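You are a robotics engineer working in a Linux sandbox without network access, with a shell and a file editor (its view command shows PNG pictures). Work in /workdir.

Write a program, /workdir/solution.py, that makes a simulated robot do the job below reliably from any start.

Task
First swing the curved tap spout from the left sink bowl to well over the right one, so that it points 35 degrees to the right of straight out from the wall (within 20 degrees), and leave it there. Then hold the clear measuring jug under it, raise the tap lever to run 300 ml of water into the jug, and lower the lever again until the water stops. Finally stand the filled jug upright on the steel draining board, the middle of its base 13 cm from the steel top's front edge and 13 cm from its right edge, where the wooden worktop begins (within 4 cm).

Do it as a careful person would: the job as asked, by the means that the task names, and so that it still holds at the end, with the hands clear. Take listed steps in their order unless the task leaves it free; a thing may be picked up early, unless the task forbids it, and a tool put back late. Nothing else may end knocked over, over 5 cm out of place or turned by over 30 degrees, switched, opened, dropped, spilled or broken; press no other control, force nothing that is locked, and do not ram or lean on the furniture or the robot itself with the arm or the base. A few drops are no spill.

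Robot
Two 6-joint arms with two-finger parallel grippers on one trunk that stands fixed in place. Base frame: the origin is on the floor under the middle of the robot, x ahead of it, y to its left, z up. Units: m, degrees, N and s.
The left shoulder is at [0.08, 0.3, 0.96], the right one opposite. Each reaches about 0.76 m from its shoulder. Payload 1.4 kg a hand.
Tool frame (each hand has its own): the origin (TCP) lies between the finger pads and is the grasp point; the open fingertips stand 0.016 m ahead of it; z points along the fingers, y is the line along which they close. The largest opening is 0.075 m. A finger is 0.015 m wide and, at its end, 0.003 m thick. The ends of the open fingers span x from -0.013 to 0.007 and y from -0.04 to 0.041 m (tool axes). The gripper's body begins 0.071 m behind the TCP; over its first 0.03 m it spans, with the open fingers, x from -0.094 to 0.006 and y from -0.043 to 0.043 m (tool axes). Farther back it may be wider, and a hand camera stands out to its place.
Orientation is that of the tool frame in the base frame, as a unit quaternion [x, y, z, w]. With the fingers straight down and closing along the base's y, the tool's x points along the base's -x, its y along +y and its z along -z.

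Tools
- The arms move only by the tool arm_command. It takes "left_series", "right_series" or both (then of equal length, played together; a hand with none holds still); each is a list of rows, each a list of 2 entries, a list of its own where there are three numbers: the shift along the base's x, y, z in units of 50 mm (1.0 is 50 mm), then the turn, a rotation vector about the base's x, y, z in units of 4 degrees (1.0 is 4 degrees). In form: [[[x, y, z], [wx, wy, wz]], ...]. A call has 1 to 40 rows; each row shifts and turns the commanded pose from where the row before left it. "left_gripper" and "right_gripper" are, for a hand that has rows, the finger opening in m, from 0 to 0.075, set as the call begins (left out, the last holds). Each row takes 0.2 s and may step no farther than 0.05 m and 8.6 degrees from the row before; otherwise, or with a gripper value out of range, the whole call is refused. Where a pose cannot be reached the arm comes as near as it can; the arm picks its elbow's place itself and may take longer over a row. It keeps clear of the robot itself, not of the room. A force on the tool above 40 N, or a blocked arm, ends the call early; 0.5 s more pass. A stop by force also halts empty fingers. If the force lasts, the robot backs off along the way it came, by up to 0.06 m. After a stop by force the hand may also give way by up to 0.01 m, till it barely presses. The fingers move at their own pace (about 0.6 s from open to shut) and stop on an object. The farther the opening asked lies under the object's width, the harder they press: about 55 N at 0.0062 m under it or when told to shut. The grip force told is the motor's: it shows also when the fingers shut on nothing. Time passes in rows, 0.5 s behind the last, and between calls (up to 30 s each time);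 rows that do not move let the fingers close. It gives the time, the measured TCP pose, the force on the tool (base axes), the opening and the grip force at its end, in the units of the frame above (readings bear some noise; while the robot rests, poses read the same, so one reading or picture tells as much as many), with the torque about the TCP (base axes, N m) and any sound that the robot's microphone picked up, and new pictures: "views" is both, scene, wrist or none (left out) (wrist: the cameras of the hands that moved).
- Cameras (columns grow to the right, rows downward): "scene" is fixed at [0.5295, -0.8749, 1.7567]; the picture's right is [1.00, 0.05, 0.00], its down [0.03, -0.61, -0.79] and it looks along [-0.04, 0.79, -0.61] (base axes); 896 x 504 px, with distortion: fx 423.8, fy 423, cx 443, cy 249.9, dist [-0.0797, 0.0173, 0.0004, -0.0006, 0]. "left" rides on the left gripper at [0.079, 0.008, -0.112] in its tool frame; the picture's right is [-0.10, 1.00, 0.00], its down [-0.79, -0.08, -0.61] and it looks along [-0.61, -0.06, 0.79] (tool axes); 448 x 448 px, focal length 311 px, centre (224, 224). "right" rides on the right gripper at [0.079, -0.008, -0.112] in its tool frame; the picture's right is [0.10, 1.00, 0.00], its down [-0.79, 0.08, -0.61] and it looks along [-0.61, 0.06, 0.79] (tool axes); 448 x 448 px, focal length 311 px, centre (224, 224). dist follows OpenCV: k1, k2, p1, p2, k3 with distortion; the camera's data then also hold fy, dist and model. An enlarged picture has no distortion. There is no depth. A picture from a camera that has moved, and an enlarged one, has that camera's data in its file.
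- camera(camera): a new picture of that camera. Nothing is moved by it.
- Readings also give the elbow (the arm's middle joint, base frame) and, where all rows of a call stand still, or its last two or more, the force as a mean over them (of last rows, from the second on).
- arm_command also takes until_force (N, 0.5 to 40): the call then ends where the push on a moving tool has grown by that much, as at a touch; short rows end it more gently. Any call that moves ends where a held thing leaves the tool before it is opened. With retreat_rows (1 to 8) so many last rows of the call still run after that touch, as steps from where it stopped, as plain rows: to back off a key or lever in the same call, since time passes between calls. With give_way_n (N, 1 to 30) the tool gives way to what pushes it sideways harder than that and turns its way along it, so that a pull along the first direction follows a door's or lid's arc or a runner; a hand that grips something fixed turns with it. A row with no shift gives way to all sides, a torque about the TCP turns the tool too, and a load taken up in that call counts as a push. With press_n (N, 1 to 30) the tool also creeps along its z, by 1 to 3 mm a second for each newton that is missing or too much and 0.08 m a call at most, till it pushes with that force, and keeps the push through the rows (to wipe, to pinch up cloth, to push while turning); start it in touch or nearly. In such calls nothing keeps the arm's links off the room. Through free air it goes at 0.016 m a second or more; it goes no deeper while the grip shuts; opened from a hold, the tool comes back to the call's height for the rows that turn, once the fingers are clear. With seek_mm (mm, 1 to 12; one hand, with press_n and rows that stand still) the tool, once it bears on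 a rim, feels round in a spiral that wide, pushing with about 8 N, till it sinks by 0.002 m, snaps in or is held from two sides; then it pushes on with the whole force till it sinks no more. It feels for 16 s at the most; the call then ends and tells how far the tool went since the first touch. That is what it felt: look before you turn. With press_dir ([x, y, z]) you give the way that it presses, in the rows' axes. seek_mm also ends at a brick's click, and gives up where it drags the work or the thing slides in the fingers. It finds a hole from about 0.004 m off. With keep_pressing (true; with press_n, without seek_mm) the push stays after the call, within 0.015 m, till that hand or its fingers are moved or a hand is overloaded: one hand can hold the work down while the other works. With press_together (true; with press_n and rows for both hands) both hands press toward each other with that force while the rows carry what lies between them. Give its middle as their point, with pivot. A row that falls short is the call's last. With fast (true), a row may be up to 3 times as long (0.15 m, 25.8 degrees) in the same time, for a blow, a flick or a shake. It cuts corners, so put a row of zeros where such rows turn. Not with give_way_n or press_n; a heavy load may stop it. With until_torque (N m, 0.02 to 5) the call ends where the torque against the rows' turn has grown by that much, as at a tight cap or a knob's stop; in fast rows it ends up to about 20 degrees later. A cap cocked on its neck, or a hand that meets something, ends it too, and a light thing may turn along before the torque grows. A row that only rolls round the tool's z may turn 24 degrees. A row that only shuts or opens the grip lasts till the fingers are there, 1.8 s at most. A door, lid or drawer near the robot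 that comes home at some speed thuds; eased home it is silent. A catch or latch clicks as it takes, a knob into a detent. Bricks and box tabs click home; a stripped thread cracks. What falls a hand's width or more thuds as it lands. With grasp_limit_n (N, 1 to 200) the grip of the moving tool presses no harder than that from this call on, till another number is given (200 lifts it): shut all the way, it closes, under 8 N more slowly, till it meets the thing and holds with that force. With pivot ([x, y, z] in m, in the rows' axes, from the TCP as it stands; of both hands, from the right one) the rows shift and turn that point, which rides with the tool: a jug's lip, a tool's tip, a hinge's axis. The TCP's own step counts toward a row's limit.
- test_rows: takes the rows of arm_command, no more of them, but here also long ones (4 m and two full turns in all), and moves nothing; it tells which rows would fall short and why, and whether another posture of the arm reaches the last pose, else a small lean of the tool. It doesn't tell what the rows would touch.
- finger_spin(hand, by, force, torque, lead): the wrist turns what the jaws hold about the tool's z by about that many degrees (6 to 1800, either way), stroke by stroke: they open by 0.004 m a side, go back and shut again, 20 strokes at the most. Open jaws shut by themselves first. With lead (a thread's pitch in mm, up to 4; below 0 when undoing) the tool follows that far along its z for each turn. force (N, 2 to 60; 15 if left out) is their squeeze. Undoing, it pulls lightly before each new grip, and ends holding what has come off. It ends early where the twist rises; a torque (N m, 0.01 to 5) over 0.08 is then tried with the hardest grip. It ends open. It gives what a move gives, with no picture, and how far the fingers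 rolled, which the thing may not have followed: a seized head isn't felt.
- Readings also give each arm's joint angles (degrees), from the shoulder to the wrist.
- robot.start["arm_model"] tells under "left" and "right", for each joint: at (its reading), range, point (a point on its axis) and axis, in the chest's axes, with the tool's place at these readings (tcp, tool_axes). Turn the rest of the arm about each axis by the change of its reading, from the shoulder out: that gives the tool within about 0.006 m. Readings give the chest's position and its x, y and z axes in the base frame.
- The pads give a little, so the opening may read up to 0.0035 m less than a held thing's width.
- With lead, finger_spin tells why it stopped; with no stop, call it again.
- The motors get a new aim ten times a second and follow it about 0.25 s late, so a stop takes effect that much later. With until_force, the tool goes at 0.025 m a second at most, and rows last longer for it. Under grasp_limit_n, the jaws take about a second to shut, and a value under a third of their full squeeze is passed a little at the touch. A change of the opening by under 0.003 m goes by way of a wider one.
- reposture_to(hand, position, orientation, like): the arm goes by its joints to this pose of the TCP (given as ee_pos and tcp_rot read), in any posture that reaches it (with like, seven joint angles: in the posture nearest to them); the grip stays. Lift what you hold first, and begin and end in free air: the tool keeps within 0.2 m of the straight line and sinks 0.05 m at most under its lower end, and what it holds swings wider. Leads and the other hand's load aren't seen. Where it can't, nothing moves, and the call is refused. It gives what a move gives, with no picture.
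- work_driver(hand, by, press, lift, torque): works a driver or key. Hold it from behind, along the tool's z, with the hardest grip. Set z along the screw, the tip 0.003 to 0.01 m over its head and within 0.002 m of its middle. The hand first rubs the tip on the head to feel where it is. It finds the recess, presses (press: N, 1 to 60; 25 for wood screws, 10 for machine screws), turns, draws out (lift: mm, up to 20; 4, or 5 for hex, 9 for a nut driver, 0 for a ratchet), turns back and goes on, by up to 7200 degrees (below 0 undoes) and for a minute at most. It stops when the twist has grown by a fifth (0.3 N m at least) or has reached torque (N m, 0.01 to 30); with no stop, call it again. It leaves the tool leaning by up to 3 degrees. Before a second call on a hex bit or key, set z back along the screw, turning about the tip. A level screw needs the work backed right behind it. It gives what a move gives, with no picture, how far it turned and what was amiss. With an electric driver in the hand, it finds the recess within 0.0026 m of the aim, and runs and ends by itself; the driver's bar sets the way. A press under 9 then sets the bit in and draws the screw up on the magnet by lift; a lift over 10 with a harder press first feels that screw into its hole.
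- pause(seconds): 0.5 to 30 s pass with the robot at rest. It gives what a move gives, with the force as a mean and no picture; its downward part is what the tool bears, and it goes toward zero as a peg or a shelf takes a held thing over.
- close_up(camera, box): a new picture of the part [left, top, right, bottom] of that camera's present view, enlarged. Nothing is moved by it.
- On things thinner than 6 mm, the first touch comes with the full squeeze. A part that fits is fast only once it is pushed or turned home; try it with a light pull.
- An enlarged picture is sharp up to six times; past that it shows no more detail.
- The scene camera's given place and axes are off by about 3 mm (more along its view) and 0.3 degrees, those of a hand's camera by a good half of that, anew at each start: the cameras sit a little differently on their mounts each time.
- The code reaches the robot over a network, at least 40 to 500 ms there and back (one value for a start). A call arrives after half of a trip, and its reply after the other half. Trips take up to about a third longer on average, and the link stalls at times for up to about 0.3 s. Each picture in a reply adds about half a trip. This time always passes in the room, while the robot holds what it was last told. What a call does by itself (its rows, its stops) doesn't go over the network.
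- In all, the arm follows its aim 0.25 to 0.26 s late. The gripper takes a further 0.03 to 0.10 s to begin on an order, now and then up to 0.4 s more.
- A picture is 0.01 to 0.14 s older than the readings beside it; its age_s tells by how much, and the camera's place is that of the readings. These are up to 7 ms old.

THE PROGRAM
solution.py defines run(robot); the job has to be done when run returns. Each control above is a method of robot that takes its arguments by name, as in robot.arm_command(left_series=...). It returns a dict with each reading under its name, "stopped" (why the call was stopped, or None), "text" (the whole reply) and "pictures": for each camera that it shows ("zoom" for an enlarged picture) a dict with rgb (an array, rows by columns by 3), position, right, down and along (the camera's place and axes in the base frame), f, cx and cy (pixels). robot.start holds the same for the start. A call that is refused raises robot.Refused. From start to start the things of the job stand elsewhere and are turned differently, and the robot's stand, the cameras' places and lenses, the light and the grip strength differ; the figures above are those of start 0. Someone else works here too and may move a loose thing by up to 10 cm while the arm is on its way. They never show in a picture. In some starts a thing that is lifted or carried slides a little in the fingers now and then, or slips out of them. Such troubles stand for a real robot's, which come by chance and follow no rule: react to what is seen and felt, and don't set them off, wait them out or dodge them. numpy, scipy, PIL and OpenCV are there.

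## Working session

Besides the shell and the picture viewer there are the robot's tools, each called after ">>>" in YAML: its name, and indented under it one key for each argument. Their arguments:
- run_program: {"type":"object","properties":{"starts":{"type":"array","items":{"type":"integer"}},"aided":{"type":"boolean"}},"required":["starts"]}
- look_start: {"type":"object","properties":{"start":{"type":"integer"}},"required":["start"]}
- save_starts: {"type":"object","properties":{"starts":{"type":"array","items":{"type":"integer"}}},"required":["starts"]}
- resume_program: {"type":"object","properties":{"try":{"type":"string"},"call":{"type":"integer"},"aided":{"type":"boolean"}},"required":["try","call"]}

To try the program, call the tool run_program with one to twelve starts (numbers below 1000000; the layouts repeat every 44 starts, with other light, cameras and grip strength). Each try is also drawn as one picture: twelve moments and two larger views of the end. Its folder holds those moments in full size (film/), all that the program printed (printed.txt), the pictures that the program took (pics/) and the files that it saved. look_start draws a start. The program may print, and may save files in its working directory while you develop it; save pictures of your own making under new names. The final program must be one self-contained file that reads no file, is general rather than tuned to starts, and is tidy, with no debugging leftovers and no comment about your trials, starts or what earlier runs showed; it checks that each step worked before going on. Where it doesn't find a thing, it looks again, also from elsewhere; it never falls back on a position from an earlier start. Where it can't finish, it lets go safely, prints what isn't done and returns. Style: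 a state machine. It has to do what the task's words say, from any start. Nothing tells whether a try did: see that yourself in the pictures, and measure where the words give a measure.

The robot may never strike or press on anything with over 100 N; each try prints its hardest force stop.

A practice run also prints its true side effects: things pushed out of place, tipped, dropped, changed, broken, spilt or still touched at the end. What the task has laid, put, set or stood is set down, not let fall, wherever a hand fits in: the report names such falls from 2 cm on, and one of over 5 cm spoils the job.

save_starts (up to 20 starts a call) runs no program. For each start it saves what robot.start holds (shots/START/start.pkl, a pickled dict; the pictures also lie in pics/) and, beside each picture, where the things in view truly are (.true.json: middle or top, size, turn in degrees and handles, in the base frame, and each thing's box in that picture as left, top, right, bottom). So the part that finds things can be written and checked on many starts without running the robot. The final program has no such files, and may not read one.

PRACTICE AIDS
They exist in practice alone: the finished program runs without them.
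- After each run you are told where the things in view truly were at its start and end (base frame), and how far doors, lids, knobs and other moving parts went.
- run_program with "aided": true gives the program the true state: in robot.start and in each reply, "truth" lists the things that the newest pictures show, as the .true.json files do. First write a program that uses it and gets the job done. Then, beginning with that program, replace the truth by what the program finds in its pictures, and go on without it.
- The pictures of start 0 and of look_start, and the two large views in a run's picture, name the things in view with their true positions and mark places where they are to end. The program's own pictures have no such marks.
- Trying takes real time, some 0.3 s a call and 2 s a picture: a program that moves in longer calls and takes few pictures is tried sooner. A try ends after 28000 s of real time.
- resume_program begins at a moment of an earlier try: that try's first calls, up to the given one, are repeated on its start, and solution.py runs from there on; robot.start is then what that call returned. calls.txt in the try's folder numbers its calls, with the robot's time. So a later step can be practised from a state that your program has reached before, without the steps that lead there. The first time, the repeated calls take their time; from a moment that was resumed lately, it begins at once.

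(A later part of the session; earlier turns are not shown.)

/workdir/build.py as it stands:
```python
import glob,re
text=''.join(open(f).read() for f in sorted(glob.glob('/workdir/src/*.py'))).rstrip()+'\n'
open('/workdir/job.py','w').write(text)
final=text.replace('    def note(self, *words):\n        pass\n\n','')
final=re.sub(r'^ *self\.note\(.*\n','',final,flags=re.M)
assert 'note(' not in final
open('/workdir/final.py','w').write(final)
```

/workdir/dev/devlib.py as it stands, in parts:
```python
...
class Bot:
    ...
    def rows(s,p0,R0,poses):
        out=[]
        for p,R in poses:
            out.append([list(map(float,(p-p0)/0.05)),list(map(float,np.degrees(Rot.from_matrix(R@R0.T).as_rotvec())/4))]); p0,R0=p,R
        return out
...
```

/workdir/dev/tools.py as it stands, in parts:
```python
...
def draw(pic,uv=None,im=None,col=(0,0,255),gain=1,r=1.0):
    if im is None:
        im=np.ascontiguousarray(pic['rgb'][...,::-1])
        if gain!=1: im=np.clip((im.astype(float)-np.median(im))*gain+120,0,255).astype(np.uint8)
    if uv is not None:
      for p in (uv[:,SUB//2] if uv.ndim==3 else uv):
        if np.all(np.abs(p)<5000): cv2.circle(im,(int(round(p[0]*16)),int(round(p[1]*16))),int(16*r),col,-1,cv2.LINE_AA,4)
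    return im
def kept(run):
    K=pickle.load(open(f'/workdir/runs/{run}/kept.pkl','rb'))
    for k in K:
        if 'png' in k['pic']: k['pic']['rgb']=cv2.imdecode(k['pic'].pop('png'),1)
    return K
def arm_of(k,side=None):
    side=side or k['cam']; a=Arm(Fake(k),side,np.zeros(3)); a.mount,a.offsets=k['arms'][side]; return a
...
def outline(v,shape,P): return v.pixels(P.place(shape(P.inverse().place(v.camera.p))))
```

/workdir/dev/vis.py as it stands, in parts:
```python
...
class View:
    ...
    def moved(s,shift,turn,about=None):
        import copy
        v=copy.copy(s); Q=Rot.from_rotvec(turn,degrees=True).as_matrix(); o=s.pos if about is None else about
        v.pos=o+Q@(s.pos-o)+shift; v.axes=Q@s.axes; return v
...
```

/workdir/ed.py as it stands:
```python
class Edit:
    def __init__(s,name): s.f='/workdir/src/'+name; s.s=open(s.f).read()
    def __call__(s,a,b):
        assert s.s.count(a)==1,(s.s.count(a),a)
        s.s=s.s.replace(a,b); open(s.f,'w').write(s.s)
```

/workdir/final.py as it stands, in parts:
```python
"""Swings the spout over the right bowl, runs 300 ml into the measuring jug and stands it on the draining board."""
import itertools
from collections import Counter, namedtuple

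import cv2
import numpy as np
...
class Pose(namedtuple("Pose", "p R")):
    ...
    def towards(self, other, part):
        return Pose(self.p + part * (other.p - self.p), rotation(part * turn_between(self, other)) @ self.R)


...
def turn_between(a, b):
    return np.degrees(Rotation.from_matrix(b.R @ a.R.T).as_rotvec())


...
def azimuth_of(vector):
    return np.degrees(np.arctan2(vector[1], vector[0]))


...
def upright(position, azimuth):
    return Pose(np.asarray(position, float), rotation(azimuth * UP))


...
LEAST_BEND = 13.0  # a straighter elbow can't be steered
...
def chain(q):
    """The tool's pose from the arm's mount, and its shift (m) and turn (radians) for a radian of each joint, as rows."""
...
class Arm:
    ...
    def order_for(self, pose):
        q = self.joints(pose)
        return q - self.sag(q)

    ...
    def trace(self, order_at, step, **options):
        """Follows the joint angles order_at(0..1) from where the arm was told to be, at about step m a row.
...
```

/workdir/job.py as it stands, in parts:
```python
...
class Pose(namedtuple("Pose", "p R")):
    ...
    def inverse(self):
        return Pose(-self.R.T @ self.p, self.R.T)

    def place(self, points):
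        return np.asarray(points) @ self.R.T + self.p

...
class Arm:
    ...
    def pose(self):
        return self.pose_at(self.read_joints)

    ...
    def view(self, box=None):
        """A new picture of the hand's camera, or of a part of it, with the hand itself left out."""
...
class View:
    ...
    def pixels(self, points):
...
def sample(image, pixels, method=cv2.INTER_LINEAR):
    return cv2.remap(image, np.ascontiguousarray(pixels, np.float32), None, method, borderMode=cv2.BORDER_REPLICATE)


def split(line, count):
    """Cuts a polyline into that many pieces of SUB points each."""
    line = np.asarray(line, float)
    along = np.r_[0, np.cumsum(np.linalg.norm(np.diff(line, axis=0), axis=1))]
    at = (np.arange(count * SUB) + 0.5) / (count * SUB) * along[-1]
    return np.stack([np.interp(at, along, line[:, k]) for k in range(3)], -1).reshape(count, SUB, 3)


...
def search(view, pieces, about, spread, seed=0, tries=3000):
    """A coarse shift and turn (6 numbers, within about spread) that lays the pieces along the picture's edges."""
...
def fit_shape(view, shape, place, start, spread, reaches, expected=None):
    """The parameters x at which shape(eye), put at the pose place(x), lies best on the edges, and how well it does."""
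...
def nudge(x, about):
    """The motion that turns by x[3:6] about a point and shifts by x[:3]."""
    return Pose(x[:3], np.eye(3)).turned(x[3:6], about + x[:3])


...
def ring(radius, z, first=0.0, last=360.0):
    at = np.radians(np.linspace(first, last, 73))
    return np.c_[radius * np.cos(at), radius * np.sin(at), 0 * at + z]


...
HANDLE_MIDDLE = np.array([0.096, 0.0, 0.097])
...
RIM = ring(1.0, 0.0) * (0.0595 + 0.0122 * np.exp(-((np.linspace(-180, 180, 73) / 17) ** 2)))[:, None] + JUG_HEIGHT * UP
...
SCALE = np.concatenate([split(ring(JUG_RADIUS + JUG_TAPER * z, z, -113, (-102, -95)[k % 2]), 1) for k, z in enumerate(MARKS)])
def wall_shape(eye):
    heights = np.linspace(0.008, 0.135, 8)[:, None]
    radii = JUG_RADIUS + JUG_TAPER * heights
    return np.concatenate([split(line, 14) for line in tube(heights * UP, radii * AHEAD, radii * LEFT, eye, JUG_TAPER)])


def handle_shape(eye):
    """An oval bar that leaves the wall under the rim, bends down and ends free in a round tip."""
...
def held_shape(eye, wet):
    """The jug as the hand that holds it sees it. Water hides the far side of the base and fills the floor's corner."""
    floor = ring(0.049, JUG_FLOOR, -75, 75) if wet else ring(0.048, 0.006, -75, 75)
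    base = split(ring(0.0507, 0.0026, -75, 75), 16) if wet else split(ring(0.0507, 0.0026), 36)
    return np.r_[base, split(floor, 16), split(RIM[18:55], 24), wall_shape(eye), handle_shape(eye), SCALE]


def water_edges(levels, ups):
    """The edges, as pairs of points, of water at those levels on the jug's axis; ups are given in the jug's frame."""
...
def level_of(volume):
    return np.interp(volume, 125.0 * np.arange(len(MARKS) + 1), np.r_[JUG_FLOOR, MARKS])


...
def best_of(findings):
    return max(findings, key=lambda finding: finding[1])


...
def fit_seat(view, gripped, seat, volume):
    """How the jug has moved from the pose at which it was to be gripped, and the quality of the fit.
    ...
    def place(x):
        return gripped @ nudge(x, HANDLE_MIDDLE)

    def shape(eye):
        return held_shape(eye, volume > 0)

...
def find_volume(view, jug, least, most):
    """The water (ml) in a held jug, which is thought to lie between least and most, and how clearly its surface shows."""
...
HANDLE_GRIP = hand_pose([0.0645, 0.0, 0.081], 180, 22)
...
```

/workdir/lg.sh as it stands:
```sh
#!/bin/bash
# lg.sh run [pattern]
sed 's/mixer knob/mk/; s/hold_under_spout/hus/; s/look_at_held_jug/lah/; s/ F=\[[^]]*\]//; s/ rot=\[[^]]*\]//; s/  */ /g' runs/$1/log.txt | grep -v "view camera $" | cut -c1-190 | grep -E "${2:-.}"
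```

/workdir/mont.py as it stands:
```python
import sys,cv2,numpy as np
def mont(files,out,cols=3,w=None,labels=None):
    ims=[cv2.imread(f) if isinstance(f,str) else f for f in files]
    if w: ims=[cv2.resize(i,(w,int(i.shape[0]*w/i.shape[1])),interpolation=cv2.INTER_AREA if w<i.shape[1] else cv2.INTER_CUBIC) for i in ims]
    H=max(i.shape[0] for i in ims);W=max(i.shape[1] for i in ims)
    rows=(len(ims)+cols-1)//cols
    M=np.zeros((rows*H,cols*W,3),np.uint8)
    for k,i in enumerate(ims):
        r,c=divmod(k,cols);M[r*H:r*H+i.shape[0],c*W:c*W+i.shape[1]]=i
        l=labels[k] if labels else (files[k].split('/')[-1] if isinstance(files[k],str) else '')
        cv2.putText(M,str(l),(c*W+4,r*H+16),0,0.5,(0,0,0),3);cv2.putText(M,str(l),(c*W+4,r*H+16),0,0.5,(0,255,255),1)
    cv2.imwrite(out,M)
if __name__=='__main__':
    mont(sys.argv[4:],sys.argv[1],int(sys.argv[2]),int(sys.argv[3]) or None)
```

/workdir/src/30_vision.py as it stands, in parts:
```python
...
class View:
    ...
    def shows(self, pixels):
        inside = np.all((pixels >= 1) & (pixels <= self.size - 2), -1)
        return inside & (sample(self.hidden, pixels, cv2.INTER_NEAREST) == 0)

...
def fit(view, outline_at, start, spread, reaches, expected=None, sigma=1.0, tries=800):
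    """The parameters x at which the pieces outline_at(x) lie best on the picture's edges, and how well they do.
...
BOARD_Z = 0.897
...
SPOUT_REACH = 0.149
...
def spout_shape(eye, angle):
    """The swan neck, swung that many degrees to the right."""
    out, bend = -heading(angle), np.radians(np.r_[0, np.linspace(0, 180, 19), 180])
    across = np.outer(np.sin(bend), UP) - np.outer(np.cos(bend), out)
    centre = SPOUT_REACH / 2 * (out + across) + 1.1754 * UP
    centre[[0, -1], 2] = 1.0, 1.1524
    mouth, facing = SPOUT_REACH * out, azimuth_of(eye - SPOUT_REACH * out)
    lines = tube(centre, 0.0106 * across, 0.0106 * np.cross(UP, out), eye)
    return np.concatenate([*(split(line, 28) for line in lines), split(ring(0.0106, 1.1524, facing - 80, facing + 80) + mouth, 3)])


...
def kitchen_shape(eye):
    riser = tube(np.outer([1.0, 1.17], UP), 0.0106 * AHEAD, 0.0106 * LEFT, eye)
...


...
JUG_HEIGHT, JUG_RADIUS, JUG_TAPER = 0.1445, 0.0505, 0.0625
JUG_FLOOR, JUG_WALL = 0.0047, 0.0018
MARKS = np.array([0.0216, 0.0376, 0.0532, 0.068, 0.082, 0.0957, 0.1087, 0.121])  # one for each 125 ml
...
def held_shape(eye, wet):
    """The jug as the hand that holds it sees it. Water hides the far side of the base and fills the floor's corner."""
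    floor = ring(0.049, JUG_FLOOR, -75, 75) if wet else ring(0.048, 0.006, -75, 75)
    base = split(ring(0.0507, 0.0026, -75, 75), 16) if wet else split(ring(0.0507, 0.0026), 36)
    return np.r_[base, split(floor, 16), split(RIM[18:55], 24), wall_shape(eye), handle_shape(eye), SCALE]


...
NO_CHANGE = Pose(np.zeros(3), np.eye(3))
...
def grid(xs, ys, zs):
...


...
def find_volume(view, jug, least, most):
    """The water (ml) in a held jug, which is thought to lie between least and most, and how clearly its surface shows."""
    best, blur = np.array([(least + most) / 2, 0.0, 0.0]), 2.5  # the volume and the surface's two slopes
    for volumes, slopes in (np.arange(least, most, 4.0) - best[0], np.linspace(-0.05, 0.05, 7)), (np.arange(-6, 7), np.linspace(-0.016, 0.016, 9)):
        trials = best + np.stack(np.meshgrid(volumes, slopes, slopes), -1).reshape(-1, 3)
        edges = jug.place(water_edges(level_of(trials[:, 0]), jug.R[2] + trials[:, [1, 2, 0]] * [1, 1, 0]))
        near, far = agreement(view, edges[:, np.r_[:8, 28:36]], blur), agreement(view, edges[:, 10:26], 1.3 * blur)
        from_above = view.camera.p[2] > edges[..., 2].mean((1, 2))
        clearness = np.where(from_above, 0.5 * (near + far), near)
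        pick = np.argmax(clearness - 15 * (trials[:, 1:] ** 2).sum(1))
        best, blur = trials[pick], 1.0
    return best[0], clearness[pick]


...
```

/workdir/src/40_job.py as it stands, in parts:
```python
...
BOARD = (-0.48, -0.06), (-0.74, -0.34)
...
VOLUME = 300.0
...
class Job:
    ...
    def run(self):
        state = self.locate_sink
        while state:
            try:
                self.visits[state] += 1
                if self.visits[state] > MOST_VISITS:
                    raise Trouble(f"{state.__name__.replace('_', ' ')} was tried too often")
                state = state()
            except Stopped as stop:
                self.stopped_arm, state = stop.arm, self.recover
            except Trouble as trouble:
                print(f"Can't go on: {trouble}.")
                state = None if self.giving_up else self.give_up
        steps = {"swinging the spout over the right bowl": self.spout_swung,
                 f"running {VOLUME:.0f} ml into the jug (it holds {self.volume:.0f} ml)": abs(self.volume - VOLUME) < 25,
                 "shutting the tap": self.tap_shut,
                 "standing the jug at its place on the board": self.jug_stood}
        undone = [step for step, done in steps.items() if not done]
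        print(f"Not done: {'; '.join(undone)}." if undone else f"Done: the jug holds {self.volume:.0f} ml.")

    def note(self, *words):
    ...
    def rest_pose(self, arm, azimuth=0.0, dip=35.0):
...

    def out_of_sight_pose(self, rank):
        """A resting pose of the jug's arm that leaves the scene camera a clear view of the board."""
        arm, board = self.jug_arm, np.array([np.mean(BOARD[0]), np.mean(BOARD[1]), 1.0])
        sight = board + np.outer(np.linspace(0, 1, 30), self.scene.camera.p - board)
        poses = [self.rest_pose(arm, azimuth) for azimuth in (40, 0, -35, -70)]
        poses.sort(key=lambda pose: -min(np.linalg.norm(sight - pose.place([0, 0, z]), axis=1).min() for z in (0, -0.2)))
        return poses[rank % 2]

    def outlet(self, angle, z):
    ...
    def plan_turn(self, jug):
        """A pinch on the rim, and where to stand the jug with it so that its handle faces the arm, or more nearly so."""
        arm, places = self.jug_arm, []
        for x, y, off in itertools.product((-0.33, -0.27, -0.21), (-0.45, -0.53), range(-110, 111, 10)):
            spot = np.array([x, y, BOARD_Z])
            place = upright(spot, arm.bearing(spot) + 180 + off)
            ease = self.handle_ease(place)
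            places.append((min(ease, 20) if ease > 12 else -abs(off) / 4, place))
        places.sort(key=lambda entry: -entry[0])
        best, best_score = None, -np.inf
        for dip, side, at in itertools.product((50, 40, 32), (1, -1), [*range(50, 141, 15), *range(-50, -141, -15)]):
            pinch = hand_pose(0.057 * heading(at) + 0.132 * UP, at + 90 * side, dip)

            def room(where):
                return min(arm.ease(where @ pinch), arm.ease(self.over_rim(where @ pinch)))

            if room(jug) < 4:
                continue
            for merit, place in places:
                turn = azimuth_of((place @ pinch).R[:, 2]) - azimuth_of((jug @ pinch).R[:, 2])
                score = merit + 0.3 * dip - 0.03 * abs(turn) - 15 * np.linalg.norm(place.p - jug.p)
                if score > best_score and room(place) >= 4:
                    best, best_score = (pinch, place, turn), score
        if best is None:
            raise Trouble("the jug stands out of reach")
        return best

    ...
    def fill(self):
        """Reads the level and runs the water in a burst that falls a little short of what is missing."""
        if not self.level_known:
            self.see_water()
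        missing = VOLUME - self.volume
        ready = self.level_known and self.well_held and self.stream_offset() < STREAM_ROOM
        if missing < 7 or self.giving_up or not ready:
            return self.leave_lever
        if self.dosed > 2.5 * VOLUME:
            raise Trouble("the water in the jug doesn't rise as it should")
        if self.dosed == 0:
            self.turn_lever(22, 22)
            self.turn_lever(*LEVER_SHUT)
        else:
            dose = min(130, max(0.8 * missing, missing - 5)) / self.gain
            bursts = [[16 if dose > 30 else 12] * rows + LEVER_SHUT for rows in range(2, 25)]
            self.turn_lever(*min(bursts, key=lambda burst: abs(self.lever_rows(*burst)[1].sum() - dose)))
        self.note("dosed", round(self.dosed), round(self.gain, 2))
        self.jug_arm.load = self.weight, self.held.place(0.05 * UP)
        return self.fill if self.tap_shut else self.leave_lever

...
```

```bash
cd /workdir && ./lg.sh 045_start60 | grep -E "seat|close_up|water [0-9]|dosed|reach" | cut -c1-150 | tail -22;  ./lg.sh 045_start61 | grep -E "seat|close_up|water [0-9]|dosed|reach" | cut -c1-150 | tail -17; grep -h "#105" runs/045_start49/log.txt; cat runs/021_start1/printed.txt | head -3;  grep -l repost runs/*/printed.txt
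```

```text
 > dosed 80 1.0
 > seat 0.25 [-9. 0.8 -6.5 0.4 -1. -0.4]
#78 fill/see_water/view close_up TRUE jug [-0.12 -0.095] yaw -151.0 tilt 2 foot 0.908 spout 35.1 lever -0.0 mk -0.8
 > seat 0.23 [-10. 0.9 -5.4 0.4 -1.5 -0.5]
 > water 87.0 0.6 expected 80
 > dosed 202 1.06
 > seat 0.26 [-9.5 0.4 -5.9 0.5 -1.7 -0.3]
#82 fill/see_water/view close_up TRUE jug [-0.125 -0.098] yaw -151.0 tilt 4 foot 0.895 spout 35.1 lever -0.0 mk -0.9
 > seat 0.22 [-9.6 0.8 -4.4 0.4 -2.1 -0.3]
 > water 221.93679997419844 0.54 expected 216
 > dosed 270 1.09
 > seat 0.26 [-9.6 0.6 -6.4 0.5 -1.5 -0.4]
#86 fill/see_water/view close_up TRUE jug [-0.128 -0.099] yaw -151.0 tilt 6 foot 0.884 spout 35.1 lever -0.0 mk -1.0
 > seat 0.3 [-8.7 1.6 -6.5 0. -1.3 -0.2]
 > water 309.88639994839684 0.57 expected 296
 > seat 0.23 [-9.2 0.8 -5.4 0.1 -1.4 -0.9]
#93 leave_lever/see_water/view close_up TRUE jug [-0.128 -0.1 ] yaw -151.0 tilt 6 foot 0.88 spout 35.1 lever -0.0 mk -1.0
 > seat 0.22 [-9.2 -0. -4.6 0.2 -1.8 -1.1]
 > water 294.88639994839684 0.54 expected 310
 > seat 0.23 [-10.4 0.9 -6.1 0.4 -1.6 -0.6]
 > seat 0.18 [-11.2 0.4 -7. 0.5 -6.7 0.4]
#105 inspect_jug/see_jug/view close_up TRUE jug [-0.357 -0.547] yaw 137.0 tilt 0 foot 0.897 spout 35.1 lever -0.0 mk -1.0
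 > dosed 202 1.06
 > seat 0.27 [-10.8 -0.2 -5.6 -0.2 0.4 -0.2]
#62 fill/see_water/view close_up TRUE jug [-0.128 -0.095] yaw -151.0 tilt 4 foot 0.894 spout 34.4 lever -0.0 mk -2.0
 > seat 0.25 [-9.5 -0.3 -4. 0. 0.2 -0.1]
 > water 223.9368 0.5 expected 216
 > dosed 270 1.1
 > seat 0.29 [-9.7 -0. -5.5 -0.3 0.5 -0.3]
#66 fill/see_water/view close_up TRUE jug [-0.131 -0.097] yaw -151.0 tilt 5 foot 0.884 spout 34.4 lever -0.0 mk -2.0
 > seat 0.32 [-8.8 -0.2 -5.8 -0.1 0.8 -0.2]
 > water 314.88640000000004 0.57 expected 299
 > seat 0.27 [-9.9 -0.2 -5.3 -0.3 0.8 -0.2]
#73 leave_lever/see_water/view close_up TRUE jug [-0.131 -0.098] yaw -151.0 tilt 6 foot 0.88 spout 34.4 lever -0.0 mk -2.0
 > seat 0.27 [-10.2 -0.5 -3.8 -0.2 -0. -0.2]
 > water 300.88640000000004 0.5 expected 315
 > seat 0.27 [-10.6 -0.3 -5.2 -0.2 0.3 -0.3]
 > seat 0.23 [-8.2 -0.2 -5.5 0. 0.8 0. ]
#84 inspect_jug/see_jug/view close_up TRUE jug [-0.356 -0.547] yaw 140.0 tilt 0 foot 0.897 spout 34.4 lever -0.0 mk -2.0
#105 t=234.6 leave_lever/set_grip l at=[0.007 0.059 1.016] err=[ 2  7 13] dq=[-0.3 -0.8 -0.5  1.6] F=[-0.2, 0.2, 1.0] gap=0.0493  {'left hand out of reach, approached as far as the arm can': 'row 1 (row 1: the arm is stretched; short by 0.0 m and 4.0 degrees)'}
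runs/042_start1/printed.txt
```

```bash
cd /workdir && cat runs/042_start1/printed.txt | cut -c1-360; cat > t56.py <<'E'
import sys; sys.path.insert(0,'dev')
from tools import *
run=sys.argv[1]; ns=[int(a) for a in sys.argv[2:]]
K={k['n']:k for k in kept(run)}; ims=[]
for n in ns:
    k=K[n]; a=arm_of(k); v=a.view([0]*4); g=a.pose@HANDLE_GRIP.inverse()
    x,q=fit_seat(v,g,k['seat'],300); J=g@nudge(x,HANDLE_MIDDLE); vol,c=find_volume(v,J,260,340); print(n,(x*[1e3,1e3,1e3,1,1,1]).round(1),q,vol,c,v.size)
    im=draw(k['pic'],gain=2.5); raw=im.copy()
    draw(None,outline(v,lambda e:held_shape(e,True),J),im,r=1.5)
    draw(None,v.pixels(J.place(water_edges(level_of([vol]),J.R[2:])[0][:,0])),im,col=(0,255,0),r=1.5)
    ims.append(im[:im.shape[0]*3//4])
cv2.imwrite('v/a.png',np.hstack(ims))
E
python3 t56.py 045_start60 86 93
```

```text
fold read [56.9 39.9 11.5] true [42.6 65.4 -7.4] 0.38 dist 0.678 z 1.047 F [-8.5, -2.4, -0.4] {}
+20 read [72.9 17.3 28.5] true [50.9 57.2 -1.8] 0.2 dist 0.695 z 0.997 F [6.7, 2.2, -5.2] {'left hand out of reach, approached as far as the arm can': 'row 18 (row 18: the arm is stretched; short by 0.003 m and 0.0 degrees)'}
  later read [70.4 16.7 23.1] true [ 40.9  72.9 -11. ] 0.32 dist 0.666 z 1.019 F [4.4, 1.1, -1.5] {}
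+10 read [67.5 17.2 21. ] true [ 41.3  70.9 -11. ] 0.36 dist 0.671 z 1.031 F [-4.5, -0.7, 1.3] {'left hand out of reach, approached as far as the arm can': 'row 2 (row 2: the arm is stretched; short by 0.003 m and 0.0 degrees)'}
  later read [70.6 16.7 23.1] true [43.4 69.  -9.4] 0.31 dist 0.675 z 1.017 F [3.2, 0.6, -2.8] {}
+30 read [70.6 16.7 23.1] true [43.4 69.1 -9.8] 0.32 dist 0.676 z 1.017 F [2.3, 0.6, -1.3] {'left hand out of reach, approached as far as the arm can': 'row 1 (row 1: the arm is stretched; short by 0.01 m and 0.0 degrees)'}
  later read [70.5 16.8 23.1] true [ 43.3  69.3 -10. ] 0.32 dist 0.675 z 1.018 F [2.2, 0.1, -1.7] {}
+100 read [70.5 16.8 23.1] true [43.2 68.9 -9.4] 0.32 dist 0.675 z 1.019 F [2.1, 0.7, -1.6] {'left hand out of reach, approached as far as the arm can': 'row 1 (row 1: the arm is stretched; short by 0.02 m and 0.0 degrees)'}
  later read [70.4 16.8 23. ] true [43.8 68.2 -9.7] 0.32 dist 0.678 z 1.019 F [2.0, -0.2, -1.2] {}
repost read [71.  17.7 23.3] true [ 42.7  71.8 -11.5] 0.32 dist 0.671 z 1.01 F [-4.3, 0.2, -2.3] {}
  later read [70.3 16.5 22.8] true [ 42.   70.3 -10.3] 0.34 dist 0.672 z 1.025 F [2.4, 0.7, 0.2] {}
Not done: swinging the spout over the right bowl; running 300 ml into the jug (it holds 0 ml); standing the jug at its place on the board.
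86 [-8.7  1.6 -6.5  0.  -1.3 -0.2] 0.3004946708679199 310.0 0.5666533020934734 [448 448]
93 [-9.2 -0.  -4.6  0.2 -1.8 -1.1] 0.2163500256008572 295.0 0.5446482362207002 [448 448]
```

View /workdir/v/a.png

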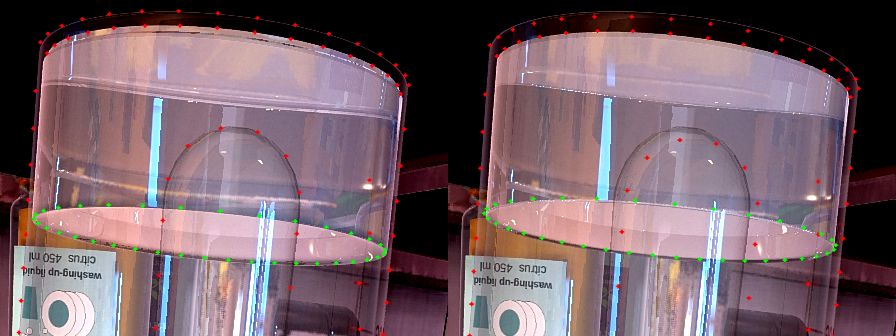

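```bash
cd /workdir && cat > t57.py <<'E'
# zoomed wet views: fit without the floor ring, from several z starts; then edge profile of base/floor region in z
import sys; sys.path.insert(0,'dev')
from tools import *
import re
def nofloor(e): return np.r_[split(ring(0.0507, 0.0026, -75, 75), 16), split(RIM[18:55], 24), wall_shape(e), handle_shape(e), SCALE]
def one(run):
    out=[]; L=open(f'runs/{run}/log.txt').read()
    for k in kept(run):
        if k['zoom'] and 'see_water' in k['tag']:
            m=re.search(rf"#{k['n']} .*\n.*seat (\S+) \[(.*)\]\n.*water (\S+)",L); vol0=float(m[3]); z0=float(m[2].split()[2])
            a=arm_of(k); v=a.view([0]*4); g=a.pose@HANDLE_GRIP.inverse(); place=lambda x:g@nudge(x,HANDLE_MIDDLE)
            sp=np.array([0.0015, 0.0005, 0.002, 0.4, 1.2, 1.5]); s=k['seat']
            x,q=best_of(fit_shape(v,nofloor,place,s+[dx,0,dz,0,0,0],sp,(8,4),s*[1,0,1,0,1,.5]) for dz in(-.0015,0,.0015) for dx in(-.001,.001))
            J=place(x); vol,c=find_volume(v,J,vol0-40,vol0+40)
            zs=np.arange(-0.001,0.009,0.00025); prof=[sample(v.tone,v.pixels(J.place(ring(0.049,z,-30,30)))[None]).mean() for z in zs]
            out.append((run,k['n'],float(m[1]),z0,vol0,q,1000*x[2],vol,np.array(prof),x))
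    return out
runs=[r for r in sorted(os.listdir('runs')) if any(r.startswith(a) for a in sys.argv[1:])]
R=sum(Pool(2).map(one,runs),[]); pickle.dump(R,open('dev/zw.pkl','wb'))
zs=np.arange(-1,9,.25)
for r in R:
    d=np.abs(np.gradient(r[8])); print(r[0][4:],r[1],f'q0 {r[2]:.2f} v0 {r[4]:.0f} | q {r[5]:.2f} dz {r[6]-r[3]:+.1f} dv {r[7]-r[4]:+.0f} edge z {zs[d.argmax()]}')
E
time python3 t57.py 045
```

```text
start49 79 q0 0.22 v0 94 | q 0.29 dz -1.2 dv +4 edge z 5.5
start49 99 q0 0.23 v0 211 | q 0.25 dz -1.5 dv +2 edge z 5.75
start49 103 q0 0.24 v0 295 | q 0.26 dz -1.6 dv +3 edge z 5.75
start49 111 q0 0.24 v0 296 | q 0.25 dz -1.7 dv +7 edge z 5.75
start59 63 q0 0.19 v0 81 | q 0.27 dz -1.1 dv +8 edge z 5.75
start59 67 q0 0.20 v0 219 | q 0.26 dz -1.2 dv +6 edge z 5.75
start59 71 q0 0.28 v0 309 | q 0.27 dz -0.1 dv +0 edge z 4.5
start59 78 q0 0.21 v0 296 | q 0.27 dz -1.1 dv +6 edge z 5.75
start60 78 q0 0.23 v0 87 | q 0.27 dz -0.8 dv +5 edge z 5.75
start60 82 q0 0.22 v0 222 | q 0.29 dz -2.0 dv +3 edge z 5.75
start60 86 q0 0.30 v0 310 | q 0.29 dz -0.1 dv -3 edge z 4.5
start60 93 q0 0.22 v0 295 | q 0.26 dz -1.5 dv +5 edge z 5.75
start61 58 q0 0.26 v0 87 | q 0.31 dz -1.8 dv +5 edge z 5.75
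start61 62 q0 0.25 v0 224 | q 0.31 dz -1.7 dv +4 edge z 5.75
start61 66 q0 0.32 v0 315 | q 0.31 dz +0.1 dv -2 edge z 4.5
start61 73 q0 0.27 v0 301 | q 0.32 dz -1.8 dv +3 edge z 5.75
start62 48 q0 0.23 v0 94 | q 0.29 dz -1.7 dv +4 edge z 5.75
start62 52 q0 0.23 v0 227 | q 0.28 dz -1.6 dv +6 edge z 5.75
start62 56 q0 0.24 v0 304 | q 0.29 dz -1.9 dv +3 edge z 5.75
start62 63 q0 0.23 v0 303 | q 0.28 dz -1.8 dv +3 edge z 5.75
start63 78 q0 0.24 v0 101 | q 0.30 dz -1.3 dv +5 edge z 5.75
start63 82 q0 0.24 v0 233 | q 0.29 dz -1.0 dv +6 edge z 5.75
start63 86 q0 0.23 v0 298 | q 0.30 dz -1.0 dv +7 edge z 5.75
start63 93 q0 0.23 v0 297 | q 0.30 dz -0.9 dv +5 edge z 5.75
start64 49 q0 0.18 v0 87 | q 0.27 dz -1.0 dv +7 edge z 5.75
start64 53 q0 0.22 v0 221 | q 0.28 dz -1.2 dv +6 edge z 5.75
start64 57 q0 0.23 v0 295 | q 0.32 dz -0.9 dv +8 edge z 2.0
start64 64 q0 0.23 v0 294 | q 0.31 dz -1.1 dv +6 edge z 2.0
start66 85 q0 0.21 v0 98 | q 0.24 dz -0.9 dv +6 edge z 5.75
start66 89 q0 0.20 v0 238 | q 0.26 dz -1.8 dv +3 edge z 5.75
start66 93 q0 0.22 v0 298 | q 0.27 dz -1.2 dv +6 edge z 5.75
start66 100 q0 0.23 v0 296 | q 0.28 dz -1.0 dv +7 edge z 5.75
real	0m6.889s
user	0m12.232s
sys	0m0.524s
```

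```bash
cd /workdir && python3 - <<'E'
from ed import Edit
rep=Edit('30_vision.py')
rep('''Water hides the far side of the base and fills the floor's corner."""
    floor = ring(0.049, JUG_FLOOR, -75, 75) if wet else ring(0.048, 0.006, -75, 75)
''','''Water hides the far side of the base and fills the floor's corner."""
    floor = ring(0.049 if wet else 0.048, 0.0059, -75, 75)
''')
E
python3 build.py; cat > t58.py <<'E'
import sys; sys.path.insert(0,'dev')
from tools import *
import re
def one(run):
    out=[]; L=open(f'runs/{run}/log.txt').read()
    for k in kept(run):
        if k['zoom'] and 'see_water' in k['tag']:
            m=re.search(rf"#{k['n']} .*\n.*seat (\S+) \[(.*)\]\n.*water (\S+)",L); vol0=float(m[3]); z0=float(m[2].split()[2])
            a=arm_of(k); v=a.view([0]*4); g=a.pose@HANDLE_GRIP.inverse()
            x,q=fit_seat(v,g,k['seat'],vol0); vol,c=find_volume(v,g@nudge(x,HANDLE_MIDDLE),vol0-40,vol0+40)
            out.append(f'{vol0:.0f}({m[1]})>{vol:.0f}({q:.2f},{c:.2f})')
    return run[4:]+' '+'  '.join(out)
runs=[r for r in sorted(os.listdir('runs')) if any(r.startswith(a) for a in sys.argv[1:])]
print('\n'.join(Pool(2).map(one,runs)).replace('0.','.'))
E
time python3 t58.py 045 044 037
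```

```text
start34 93(.26)>99(.33,.61)  221(.26)>225(.33,.54)  295(.27)>301(.35,.52)  294(.27)>299(.35,.53)
start35 101(.22)>106(.29,.60)  242(.23)>260(.32,.62)  302(.22)>308(.29,.60)  302(.2)>309(.28,.60)
start36 105(.22)>111(.32,.58)  239(.24)>245(.35,.50)  298(.26)>305(.36,.47)  298(.25)>306(.35,.49)
start37 86(.2)>93(.28,.56)  222(.2)>231(.30,.53)  300(.21)>308(.30,.47)  297(.2)>305(.29,.53)
start38 89(.24)>95(.31,.60)  221(.24)>228(.33,.56)  296(.25)>304(.33,.53)  296(.25)>302(.33,.50)
start39 93(.2)>98(.28,.59)  233(.21)>241(.31,.56)  321(.21)>330(.29,.60)  300(.21)>307(.31,.57)
start40 88(.23)>95(.32,.61)  220(.24)>224(.33,.54)  295(.25)>304(.34,.56)  293(.25)>301(.34,.53)
start41 91(.22)>97(.30,.60)  224(.22)>230(.32,.57)  303(.22)>310(.32,.59)  300(.23)>307(.32,.58)
start42 93(.22)>99(.30,.60)  221(.24)>228(.33,.55)  300(.24)>308(.34,.51)  298(.24)>306(.33,.55)
start43 
start44 86(.21)>90(.29,.57)  223(.25)>221(.19,.53)  290(.21)>296(.27,.52)  303(.22)>306(.28,.53)  303(.2)>305(.28,.50)
start46 94(.23)>100(.32,.59)  239(.23)>241(.33,.52)  298(.24)>304(.33,.53)  294(.25)>302(.34,.53)
start47 86(.2)>90(.31,.60)  229(.27)>227(.18,.55)  285(.21)>292(.30,.53)  299(.2)>304(.31,.53)  298(.22)>302(.29,.53)
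start48 94(.24)>99(.31,.61)  224(.24)>231(.33,.54)  300(.26)>307(.35,.53)  298(.25)>307(.34,.52)
start49 97(.24)>103(.31,.60)  228(.25)>234(.32,.55)  282(.1)>277(.19,.44)  277(.12)>281(.20,.46)  299(.09)>323(.13,.41)  309(.21)>316(.29,.53)
start51 86(.25)>92(.33,.61)  230(.24)>234(.33,.54)  292(.26)>299(.33,.50)  310(.26)>316(.34,.51)  311(.26)>316(.34,.52)
start52 82(.25)>86(.33,.57)  226(.31)>220(.24,.54)  285(.25)>291(.35,.51)  299(.25)>307(.34,.50)  296(.25)>302(.35,.56)
start53 96(.23)>102(.30,.60)  229(.23)>237(.33,.50)  303(.22)>310(.31,.48)  303(.23)>309(.32,.51)
start54 88(.17)>92(.26,.59)  219(.19)>224(.26,.51)  299(.19)>303(.27,.41)  294(.19)>301(.27,.50)
start55 84(.22)>89(.32,.59)  243(.3)>241(.22,.58)  295(.29)>294(.25,.58)  278(.23)>285(.33,.54)  299(.25)>306(.35,.54)  297(.25)>304(.35,.55)
start57 82(.23)>89(.32,.61)  218(.26)>225(.35,.57)  300(.25)>307(.34,.53)  301(.25)>305(.34,.56)
start58 86(.2)>92(.31,.60)  221(.22)>228(.31,.53)  300(.2)>308(.30,.54)  296(.23)>302(.32,.53)
start49 94(.22)>100(.28,.56)  211(.23)>214(.29,.52)  295(.24)>300(.30,.53)  296(.24)>304(.29,.53)
start59 81(.19)>90(.29,.61)  219(.2)>226(.29,.58)  309(.28)>307(.22,.63)  296(.21)>303(.29,.60)
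start60 87(.23)>95(.29,.59)  222(.22)>226(.32,.53)  310(.3)>308(.25,.56)  295(.22)>303(.32,.54)
start61 87(.26)>94(.34,.60)  224(.25)>230(.34,.50)  315(.32)>313(.26,.57)  301(.27)>305(.35,.50)
start62 94(.23)>99(.32,.59)  227(.23)>234(.32,.52)  304(.24)>307(.33,.53)  303(.23)>306(.32,.51)
start63 101(.24)>107(.32,.61)  233(.24)>240(.32,.51)  298(.23)>305(.34,.53)  297(.23)>304(.33,.53)
start64 87(.18)>94(.30,.59)  221(.22)>228(.32,.50)  295(.23)>302(.33,.54)  294(.23)>300(.33,.56)
start66 98(.21)>105(.27,.57)  238(.2)>242(.29,.54)  298(.22)>305(.29,.52)  296(.23)>303(.30,.52)
real	0m28.568s
user	0m52.800s
sys	0m1.231s
```

```bash
cd /workdir
awk 'length>120{print FNR": "$0}' final.py; python3 -m pyflakes final.py 2>&1 | head
```

```text
104:     """The tool's pose from the arm's mount, and its shift (m) and turn (radians) for a radian of each joint, as rows."""
115: HOME_MOTION = chain(np.array([0.0, 5.0, 87.0, 88.0, 0.0, 0.0]))[1][:, :3]  # the tool's shifts, straight ahead with the fingers down
182:         """The true joint angles less the readings q: the offsets, and what undoes the shift they give the home posture."""
192:         shift, bends = np.radians(self.offsets) @ HOME_MOTION @ out / np.linalg.norm(out), np.radians(np.arange(LEAST_BEND, 40))
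255:             rows = [[((b.p - a.p) / 0.05).tolist(), (turn_between(a, b) / 4).tolist()] for a, b in zip(poses, poses[1:])]
270:         ways = [max(np.linalg.norm(b.p - a.p), 0.006 * np.linalg.norm(turn_between(a, b))) for a, b in zip(poses, poses[1:])]
290:         """Swings to via and glides on to the pose. A loaded arm that halts at full stretch sags so far that it counts as blocked."""
292:         self.trace(lambda t: start + 3 * t * (middle - start) if t < 1 / 3 else self.order_for(via.towards(pose, 1.5 * t - 0.5)), step)
385:     """The strength of edges and thin lines across each piece, from -reach to reach pixels; zero where nothing is seen."""
410:         shift = np.stack([((outline_at(x + d) - pieces)[:, middle] * across).sum(-1) for d in np.diag(spread / 100)]) * 100
421:                 table = gaussian_filter1d(maximum_filter1d(edges, 2 * int(width / 3) + 1, axis=1), width / 6 + 0.3, axis=1)
425:             trial = np.r_[best, best[random.integers(len(best), size=tries)] + random.standard_normal((tries, len(x))) @ jump.T]
482:     """The pose, near the given one, that fits the shape best, and the quality. It turns about a point of its own frame."""
511:     corners = [(x1 - radius, y1 - radius), (x0 + radius, y1 - radius), (x0 + radius, y0 + radius), (x1 - radius, y0 + radius)]
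542:     return np.concatenate([*(split(line, 28) for line in lines), split(ring(0.0106, 1.1524, facing - 80, facing + 80) + mouth, 3)])
566: HANDLE_LINE = split([[0.0937, 0, 0.0423], *(ring(0.0172, 0, 0, 90)[:, [0, 2, 1]] + [0.0798, 0, 0.1157]), [0.06, 0, 0.132]], 14)
570: SCALE = np.concatenate([split(ring(JUG_RADIUS + JUG_TAPER * z, z, -113, (-102, -95)[k % 2]), 1) for k, z in enumerate(MARKS)])
593:     """The standing jug without its handle: with the water's edge or, if empty, the ring in which it touches the board."""
651:     """Where a hand's camera sees the kitchen, if the hand is within about shift and turn of its place, and the quality."""
653:     starts = [np.zeros(6), *(search(view, kitchen_shape(view.camera.p), hand, spread, seed) for seed in range(searches))]
701:     """The water (ml) in a held jug, which is thought to lie between least and most, and how clearly its surface shows."""
703:     for volumes, slopes in (np.arange(least, most, 4.0) - best[0], np.linspace(-0.05, 0.05, 7)), (np.arange(-6, 7), np.linspace(-0.016, 0.016, 9)):
733:     """The pose of the jug, which stands about where the beaker does or as it was last seen, and the quality of the fit."""
794:                  f"running {VOLUME:.0f} ml into the jug (it holds {self.volume:.0f} ml)": abs(self.volume - VOLUME) < 25,
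920:         poses.sort(key=lambda pose: -min(np.linalg.norm(sight - pose.place([0, 0, z]), axis=1).min() for z in (0, -0.2)))
935:         """A pinch on the rim, and where to stand the jug with it so that its handle faces the arm, or more nearly so."""
972:         """The jug under the spout's mouth. Where the arm is short, the jug is held lower, leaning back and off centre."""
1068:             self.jug = upright(grid(*(np.interp([0.25, 0.75], [0, 1], ends) for ends in BOARD), BOARD_Z)[self.misses - 2], 0)
1129:         self.seat = np.array([-0.0045, 0.0, off.place(HANDLE_MIDDLE)[2] - HANDLE_MIDDLE[2], 0.0, turn_between(NO_CHANGE, off)[1], 0.0])
1206:         """Rolls the hand, and the lever with it, through the angles in one call, and counts the water that this gives."""
python3.13: No module named pyflakes
```

```bash
cd /workdir && python3 - <<'E'
from ed import Edit
rep=Edit('20_arm.py')
rep('''"""The tool's pose from the arm's mount, and its shift (m) and turn (radians) for a radian of each joint, as rows."""''',
    '''"""The tool's pose from the arm's mount, and a row for each joint: how a radian of it shifts and turns the tool."""''')
rep('''HOME_MOTION = chain(np.array([0.0, 5.0, 87.0, 88.0, 0.0, 0.0]))[1][:, :3]  # the tool's shifts, straight ahead with the fingers down
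''','''HOME = np.array([0.0, 5.0, 87.0, 88.0, 0.0, 0.0])  # straight ahead, with the fingers down
HOME_MOTION = chain(HOME)[1][:, :3]
''')
rep('''"""The true joint angles less the readings q: the offsets, and what undoes the shift they give the home posture."""''',
    '''"""The true joint angles less the readings q: the offsets, and what undoes the shift that they give at home."""''')
rep('''        shift, bends = np.radians(self.offsets) @ HOME_MOTION @ out / np.linalg.norm(out), np.radians(np.arange(LEAST_BEND, 40))
''','''        shift = np.radians(self.offsets) @ HOME_MOTION @ out / np.linalg.norm(out)
        bends = np.radians(np.arange(LEAST_BEND, 40))
''')
rep('''            rows = [[((b.p - a.p) / 0.05).tolist(), (turn_between(a, b) / 4).tolist()] for a, b in zip(poses, poses[1:])]
''','''            rows = [[((b.p - a.p) / 0.05).tolist(), (turn_between(a, b) / 4).tolist()] for a, b in pairwise(poses)]
''')
rep('''        ways = [max(np.linalg.norm(b.p - a.p), 0.006 * np.linalg.norm(turn_between(a, b))) for a, b in zip(poses, poses[1:])]
''','''        ways = [max(np.linalg.norm(b.p - a.p), 0.006 * np.linalg.norm(turn_between(a, b))) for a, b in pairwise(poses)]
''')
rep('''        """Swings to via and glides on to the pose. A loaded arm that halts at full stretch sags so far that it counts as blocked."""
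        start, middle = self.told, self.order_for(via)
        self.trace(lambda t: start + 3 * t * (middle - start) if t < 1 / 3 else self.order_for(via.towards(pose, 1.5 * t - 0.5)), step)
''','''        """Swings to via and glides on to the pose in one go: a loaded arm sags too far to halt at full stretch."""
        start, middle = self.told, self.order_for(via)

        def order_at(t):
            return start + 3 * t * (middle - start) if t < 1 / 3 else self.order_for(via.towards(pose, 1.5 * t - 0.5))

        self.trace(order_at, step)
''')
rep=Edit('10_geometry.py')
rep('''import itertools
from collections import Counter, namedtuple
''','''from collections import Counter, namedtuple
from itertools import pairwise, product
''')
rep=Edit('30_vision.py')
rep('''"""The strength of edges and thin lines across each piece, from -reach to reach pixels; zero where nothing is seen."""''',
    '''"""The strength of edges and thin lines across each piece, from -reach to reach pixels; zero where hidden."""''')
rep('''        shift = np.stack([((outline_at(x + d) - pieces)[:, middle] * across).sum(-1) for d in np.diag(spread / 100)]) * 100
''','''        moved = np.stack([outline_at(x + change) - pieces for change in np.diag(spread / 100)])
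        shift = 100 * (moved[:, :, middle] * across).sum(-1)
''')
rep('''                table = gaussian_filter1d(maximum_filter1d(edges, 2 * int(width / 3) + 1, axis=1), width / 6 + 0.3, axis=1)
''','''                table = gaussian_filter1d(maximum_filter1d(edges, 2 * int(width / 3) + 1), width / 6 + 0.3)
''')
rep('''            trial = np.r_[best, best[random.integers(len(best), size=tries)] + random.standard_normal((tries, len(x))) @ jump.T]
''','''            parents = best[random.integers(len(best), size=tries)]
            trial = np.r_[best, parents + random.standard_normal(parents.shape) @ jump.T]
''')
rep('''"""The pose, near the given one, that fits the shape best, and the quality. It turns about a point of its own frame."""''',
    '''"""The pose near the given one that fits the shape best, and the quality. It turns about a point of the shape."""''')
rep('''    corners = [(x1 - radius, y1 - radius), (x0 + radius, y1 - radius), (x0 + radius, y0 + radius), (x1 - radius, y0 + radius)]
''','''    x0, x1, y0, y1 = x0 + radius, x1 - radius, y0 + radius, y1 - radius
    corners = [(x1, y1), (x0, y1), (x0, y0), (x1, y0)]
''')
rep('''    mouth, facing = SPOUT_REACH * out, azimuth_of(eye - SPOUT_REACH * out)
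''','''    facing = azimuth_of(eye - SPOUT_REACH * out)
    mouth = ring(0.0106, 1.1524, facing - 80, facing + 80) + SPOUT_REACH * out
''')
rep('''split(ring(0.0106, 1.1524, facing - 80, facing + 80) + mouth, 3)])''','''split(mouth, 3)])''')
rep('''HANDLE_LINE = split([[0.0937, 0, 0.0423], *(ring(0.0172, 0, 0, 90)[:, [0, 2, 1]] + [0.0798, 0, 0.1157]), [0.06, 0, 0.132]], 14)
''','''HANDLE_BEND = ring(0.0172, 0, 0, 90)[:, [0, 2, 1]] + [0.0798, 0, 0.1157]
HANDLE_LINE = split([[0.0937, 0, 0.0423], *HANDLE_BEND, [0.06, 0, 0.132]], 14)
''')
rep('''SCALE = np.concatenate([split(ring(JUG_RADIUS + JUG_TAPER * z, z, -113, (-102, -95)[k % 2]), 1) for k, z in enumerate(MARKS)])
''','''SCALE = np.concatenate([split(ring(JUG_RADIUS + JUG_TAPER * z, z, -113, -95 if k % 2 else -102), 1)
                        for k, z in enumerate(MARKS)])
''')
rep('''"""The standing jug without its handle: with the water's edge or, if empty, the ring in which it touches the board."""''',
    '''"""The standing jug without its handle: with the water's edge or, if empty, the ring on which it stands."""''')
rep('''"""Where a hand's camera sees the kitchen, if the hand is within about shift and turn of its place, and the quality."""
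    spread = np.repeat([shift, turn], 3)
    starts = [np.zeros(6), *(search(view, kitchen_shape(view.camera.p), hand, spread, seed) for seed in range(searches))]
''','''"""Where a hand's camera sees the kitchen, and the quality. The hand may be off by about shift and turn."""
    spread, pieces = np.repeat([shift, turn], 3), kitchen_shape(view.camera.p)
    starts = [np.zeros(6), *(search(view, pieces, hand, spread, seed) for seed in range(searches))]
''')
rep('''"""The water (ml) in a held jug, which is thought to lie between least and most, and how clearly its surface shows."""''',
    '''"""The water (ml) in a held jug, sought between least and most, and how clearly its surface shows."""''')
rep('''    for volumes, slopes in (np.arange(least, most, 4.0) - best[0], np.linspace(-0.05, 0.05, 7)), (np.arange(-6, 7), np.linspace(-0.016, 0.016, 9)):
''','''    coarse = np.arange(least, most, 4.0) - best[0], np.linspace(-0.05, 0.05, 7)
    fine = np.arange(-6, 7), np.linspace(-0.016, 0.016, 9)
    for volumes, slopes in coarse, fine:
''')
rep('''        trials = best + np.stack(np.meshgrid(volumes, slopes, slopes), -1).reshape(-1, 3)
''','''        trials = best + grid(volumes, slopes, slopes)
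''')
rep('''"""The pose of the jug, which stands about where the beaker does or as it was last seen, and the quality of the fit."""''',
    '''"""The pose of the jug, which stands about where the beaker does or as it was last seen, and the quality."""''')
rep=Edit('40_job.py')
rep('''        steps = {"swinging the spout over the right bowl": self.spout_swung,
                 f"running {VOLUME:.0f} ml into the jug (it holds {self.volume:.0f} ml)": abs(self.volume - VOLUME) < 25,
''','''        self.report()

    def report(self):
        steps = {"swinging the spout over the right bowl": self.spout_swung,
                 f"running {VOLUME:.0f} ml into the jug": self.level_known and abs(self.volume - VOLUME) < 25,
''')
rep('''        print(f"Not done: {'; '.join(undone)}." if undone else f"Done: the jug holds {self.volume:.0f} ml.")
''','''        print(f"Not done: {'; '.join(undone)}." if undone else "Done.", f"Water seen in the jug: {self.volume:.0f} ml.")
''')
rep('''        poses = [self.rest_pose(arm, azimuth) for azimuth in (40, 0, -35, -70)]
        poses.sort(key=lambda pose: -min(np.linalg.norm(sight - pose.place([0, 0, z]), axis=1).min() for z in (0, -0.2)))
        return poses[rank % 2]
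''','''
        def clearance(pose):
            return min(np.linalg.norm(sight - pose.place([0, 0, z]), axis=1).min() for z in (0, -0.2))

        poses = [self.rest_pose(arm, azimuth) for azimuth in (40, 0, -35, -70)]
        return sorted(poses, key=clearance, reverse=True)[rank]
''')
rep('''"""A pinch on the rim, and where to stand the jug with it so that its handle faces the arm, or more nearly so."""''',
    '''"""A pinch on the rim, and where to stand the jug with it so that its handle faces the arm, or more nearly."""''')
rep('''"""The jug under the spout's mouth. Where the arm is short, the jug is held lower, leaning back and off centre."""''',
    '''"""The jug under the spout's mouth. Where the arm is short, it is held lower, leaning back and off centre."""''')
rep('''            self.jug = upright(grid(*(np.interp([0.25, 0.75], [0, 1], ends) for ends in BOARD), BOARD_Z)[self.misses - 2], 0)
''','''            quarters = grid(*(np.interp([0.25, 0.75], [0, 1], ends) for ends in BOARD), BOARD_Z)
            self.jug = upright(quarters[self.misses - 2], 0)
''')
rep('''        self.seat = np.array([-0.0045, 0.0, off.place(HANDLE_MIDDLE)[2] - HANDLE_MIDDLE[2], 0.0, turn_between(NO_CHANGE, off)[1], 0.0])
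''','''        rise, tip = off.place(HANDLE_MIDDLE)[2] - HANDLE_MIDDLE[2], turn_between(NO_CHANGE, off)[1]
        self.seat = np.array([-0.0045, 0.0, rise, 0.0, tip, 0.0])
''')
rep('''"""Rolls the hand, and the lever with it, through the angles in one call, and counts the water that this gives."""''',
    '''"""Rolls the hand, and the lever with it, through the angles in one call, and counts the water given."""''')
s=open('src/40_job.py').read().replace('itertools.product','product'); open('src/40_job.py','w').write(s)
E
python3 build.py; awk 'length>120{print FNR": "$0}' final.py; python3 -c "import final"; grep -n itertools final.py; python3 - <<'E'
import ast,re
t=open('/workdir/final.py').read(); names=set()
for n in ast.walk(ast.parse(t)):
    if isinstance(n,(ast.FunctionDef,ast.ClassDef)): names.add(n.name)
    if isinstance(n,ast.Name) and isinstance(n.ctx,ast.Store): names.add(n.id)
print([n for n in names if len(re.findall(r'\b'+n+r'\b',t))<2])
E
```

```text
3:from itertools import pairwise, product
['__matmul__']
```

```bash
cd /workdir && grep -E "out of reach|stopped|REFUSED" runs/03[5-9]*/log.txt runs/04[045]*/log.txt | sed 's/ at=.*gap=/ /' | cut -c1-260; ./lg.sh 045_start49 | grep -E "turn_lever|leave_lever/(set|gl)" | cut -c1-150; python3 - <<'E'
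from ed import Edit
rep=Edit('40_job.py')
rep('max(0.8 * missing, missing - 5)','missing - 2')
E
python3 build.py; cp final.py solution.py
```

```text
runs/044_start49/log.txt:#142 t=318.9 leave_lever/set_grip l 0.0499  {'left hand out of reach, approached as far as the arm can': 'row 1 (row 1: the arm is stretched; short by 0.0 m and 3.0 degrees)'}
runs/045_start49/log.txt:#105 t=234.6 leave_lever/set_grip l 0.0493  {'left hand out of reach, approached as far as the arm can': 'row 1 (row 1: the arm is stretched; short by 0.0 m and 4.0 degrees)'}
#44 t=99.7 fill/turn_lever l at=[0.007 0.076 1.013] err=[1 0 8] dq=[-0.1 -0.9 -0.2 0.5] gap=0.0088 
#45 t=101.6 fill/turn_lever l at=[0.007 0.056 1.015] err=[1 1 8] dq=[ 0.1 -1. -0. 0.1] gap=0.0089 
#50 t=108.7 leave_lever/turn_lever l at=[0.006 0.056 1.015] err=[1 0 8] dq=[-0.1 -0.5 -0.4 0.5] gap=0.0088 
#51 t=110.3 leave_lever/set_grip l at=[0.006 0.057 1.011] err=[0 2 3] dq=[-0.2 -0.1 0.2 0.5] gap=0.0495 
#52 t=115.8 leave_lever/glide l at=[-0.062 0.071 1.015] err=[ 1 -2 -11] dq=[ 1. -0.6 1.1 0.2] gap=0.0495 
#53 t=119.2 leave_lever/glide l at=[-0.226 0.109 1.096] err=[ 4 -1 0] dq=[ 0.8 -0.8 0.1 0.2] gap=0.0495 
#96 t=219.1 fill/turn_lever l at=[0.006 0.058 1.015] err=[ 2 5 12] dq=[-0.2 -1.6 0.8 1. ] gap=0.009 
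#100 t=227.1 fill/turn_lever l at=[0.007 0.058 1.015] err=[ 2 5 12] dq=[-0. -1.6 0.4 1.3] gap=0.009 
#104 t=232.2 leave_lever/turn_lever l at=[0.007 0.058 1.016] err=[ 2 5 13] dq=[-0.3 -1. -0.2 1.4] gap=0.0089 
#105 t=234.6 leave_lever/set_grip l at=[0.007 0.059 1.016] err=[ 2 7 13] dq=[-0.3 -0.8 -0.5 1.6] gap=0.0493 {'left hand out of reach, approached as fa
#106 t=235.9 leave_lever/set_grip l at=[0.007 0.059 1.016] err=[0 0 0] dq=[-0. 0. 0. 0.] gap=0.0493 
#107 t=241.3 leave_lever/glide l at=[-0.065 0.067 1.002] err=[ -1 -6 -24] dq=[ 1.9 1.5 -2.3 1.1] gap=0.0493 
#108 t=244.7 leave_lever/glide l at=[-0.228 0.104 1.083] err=[ 1 -6 -13] dq=[ 1.6 1.8 -3.8 1.2] gap=0.0493 
```

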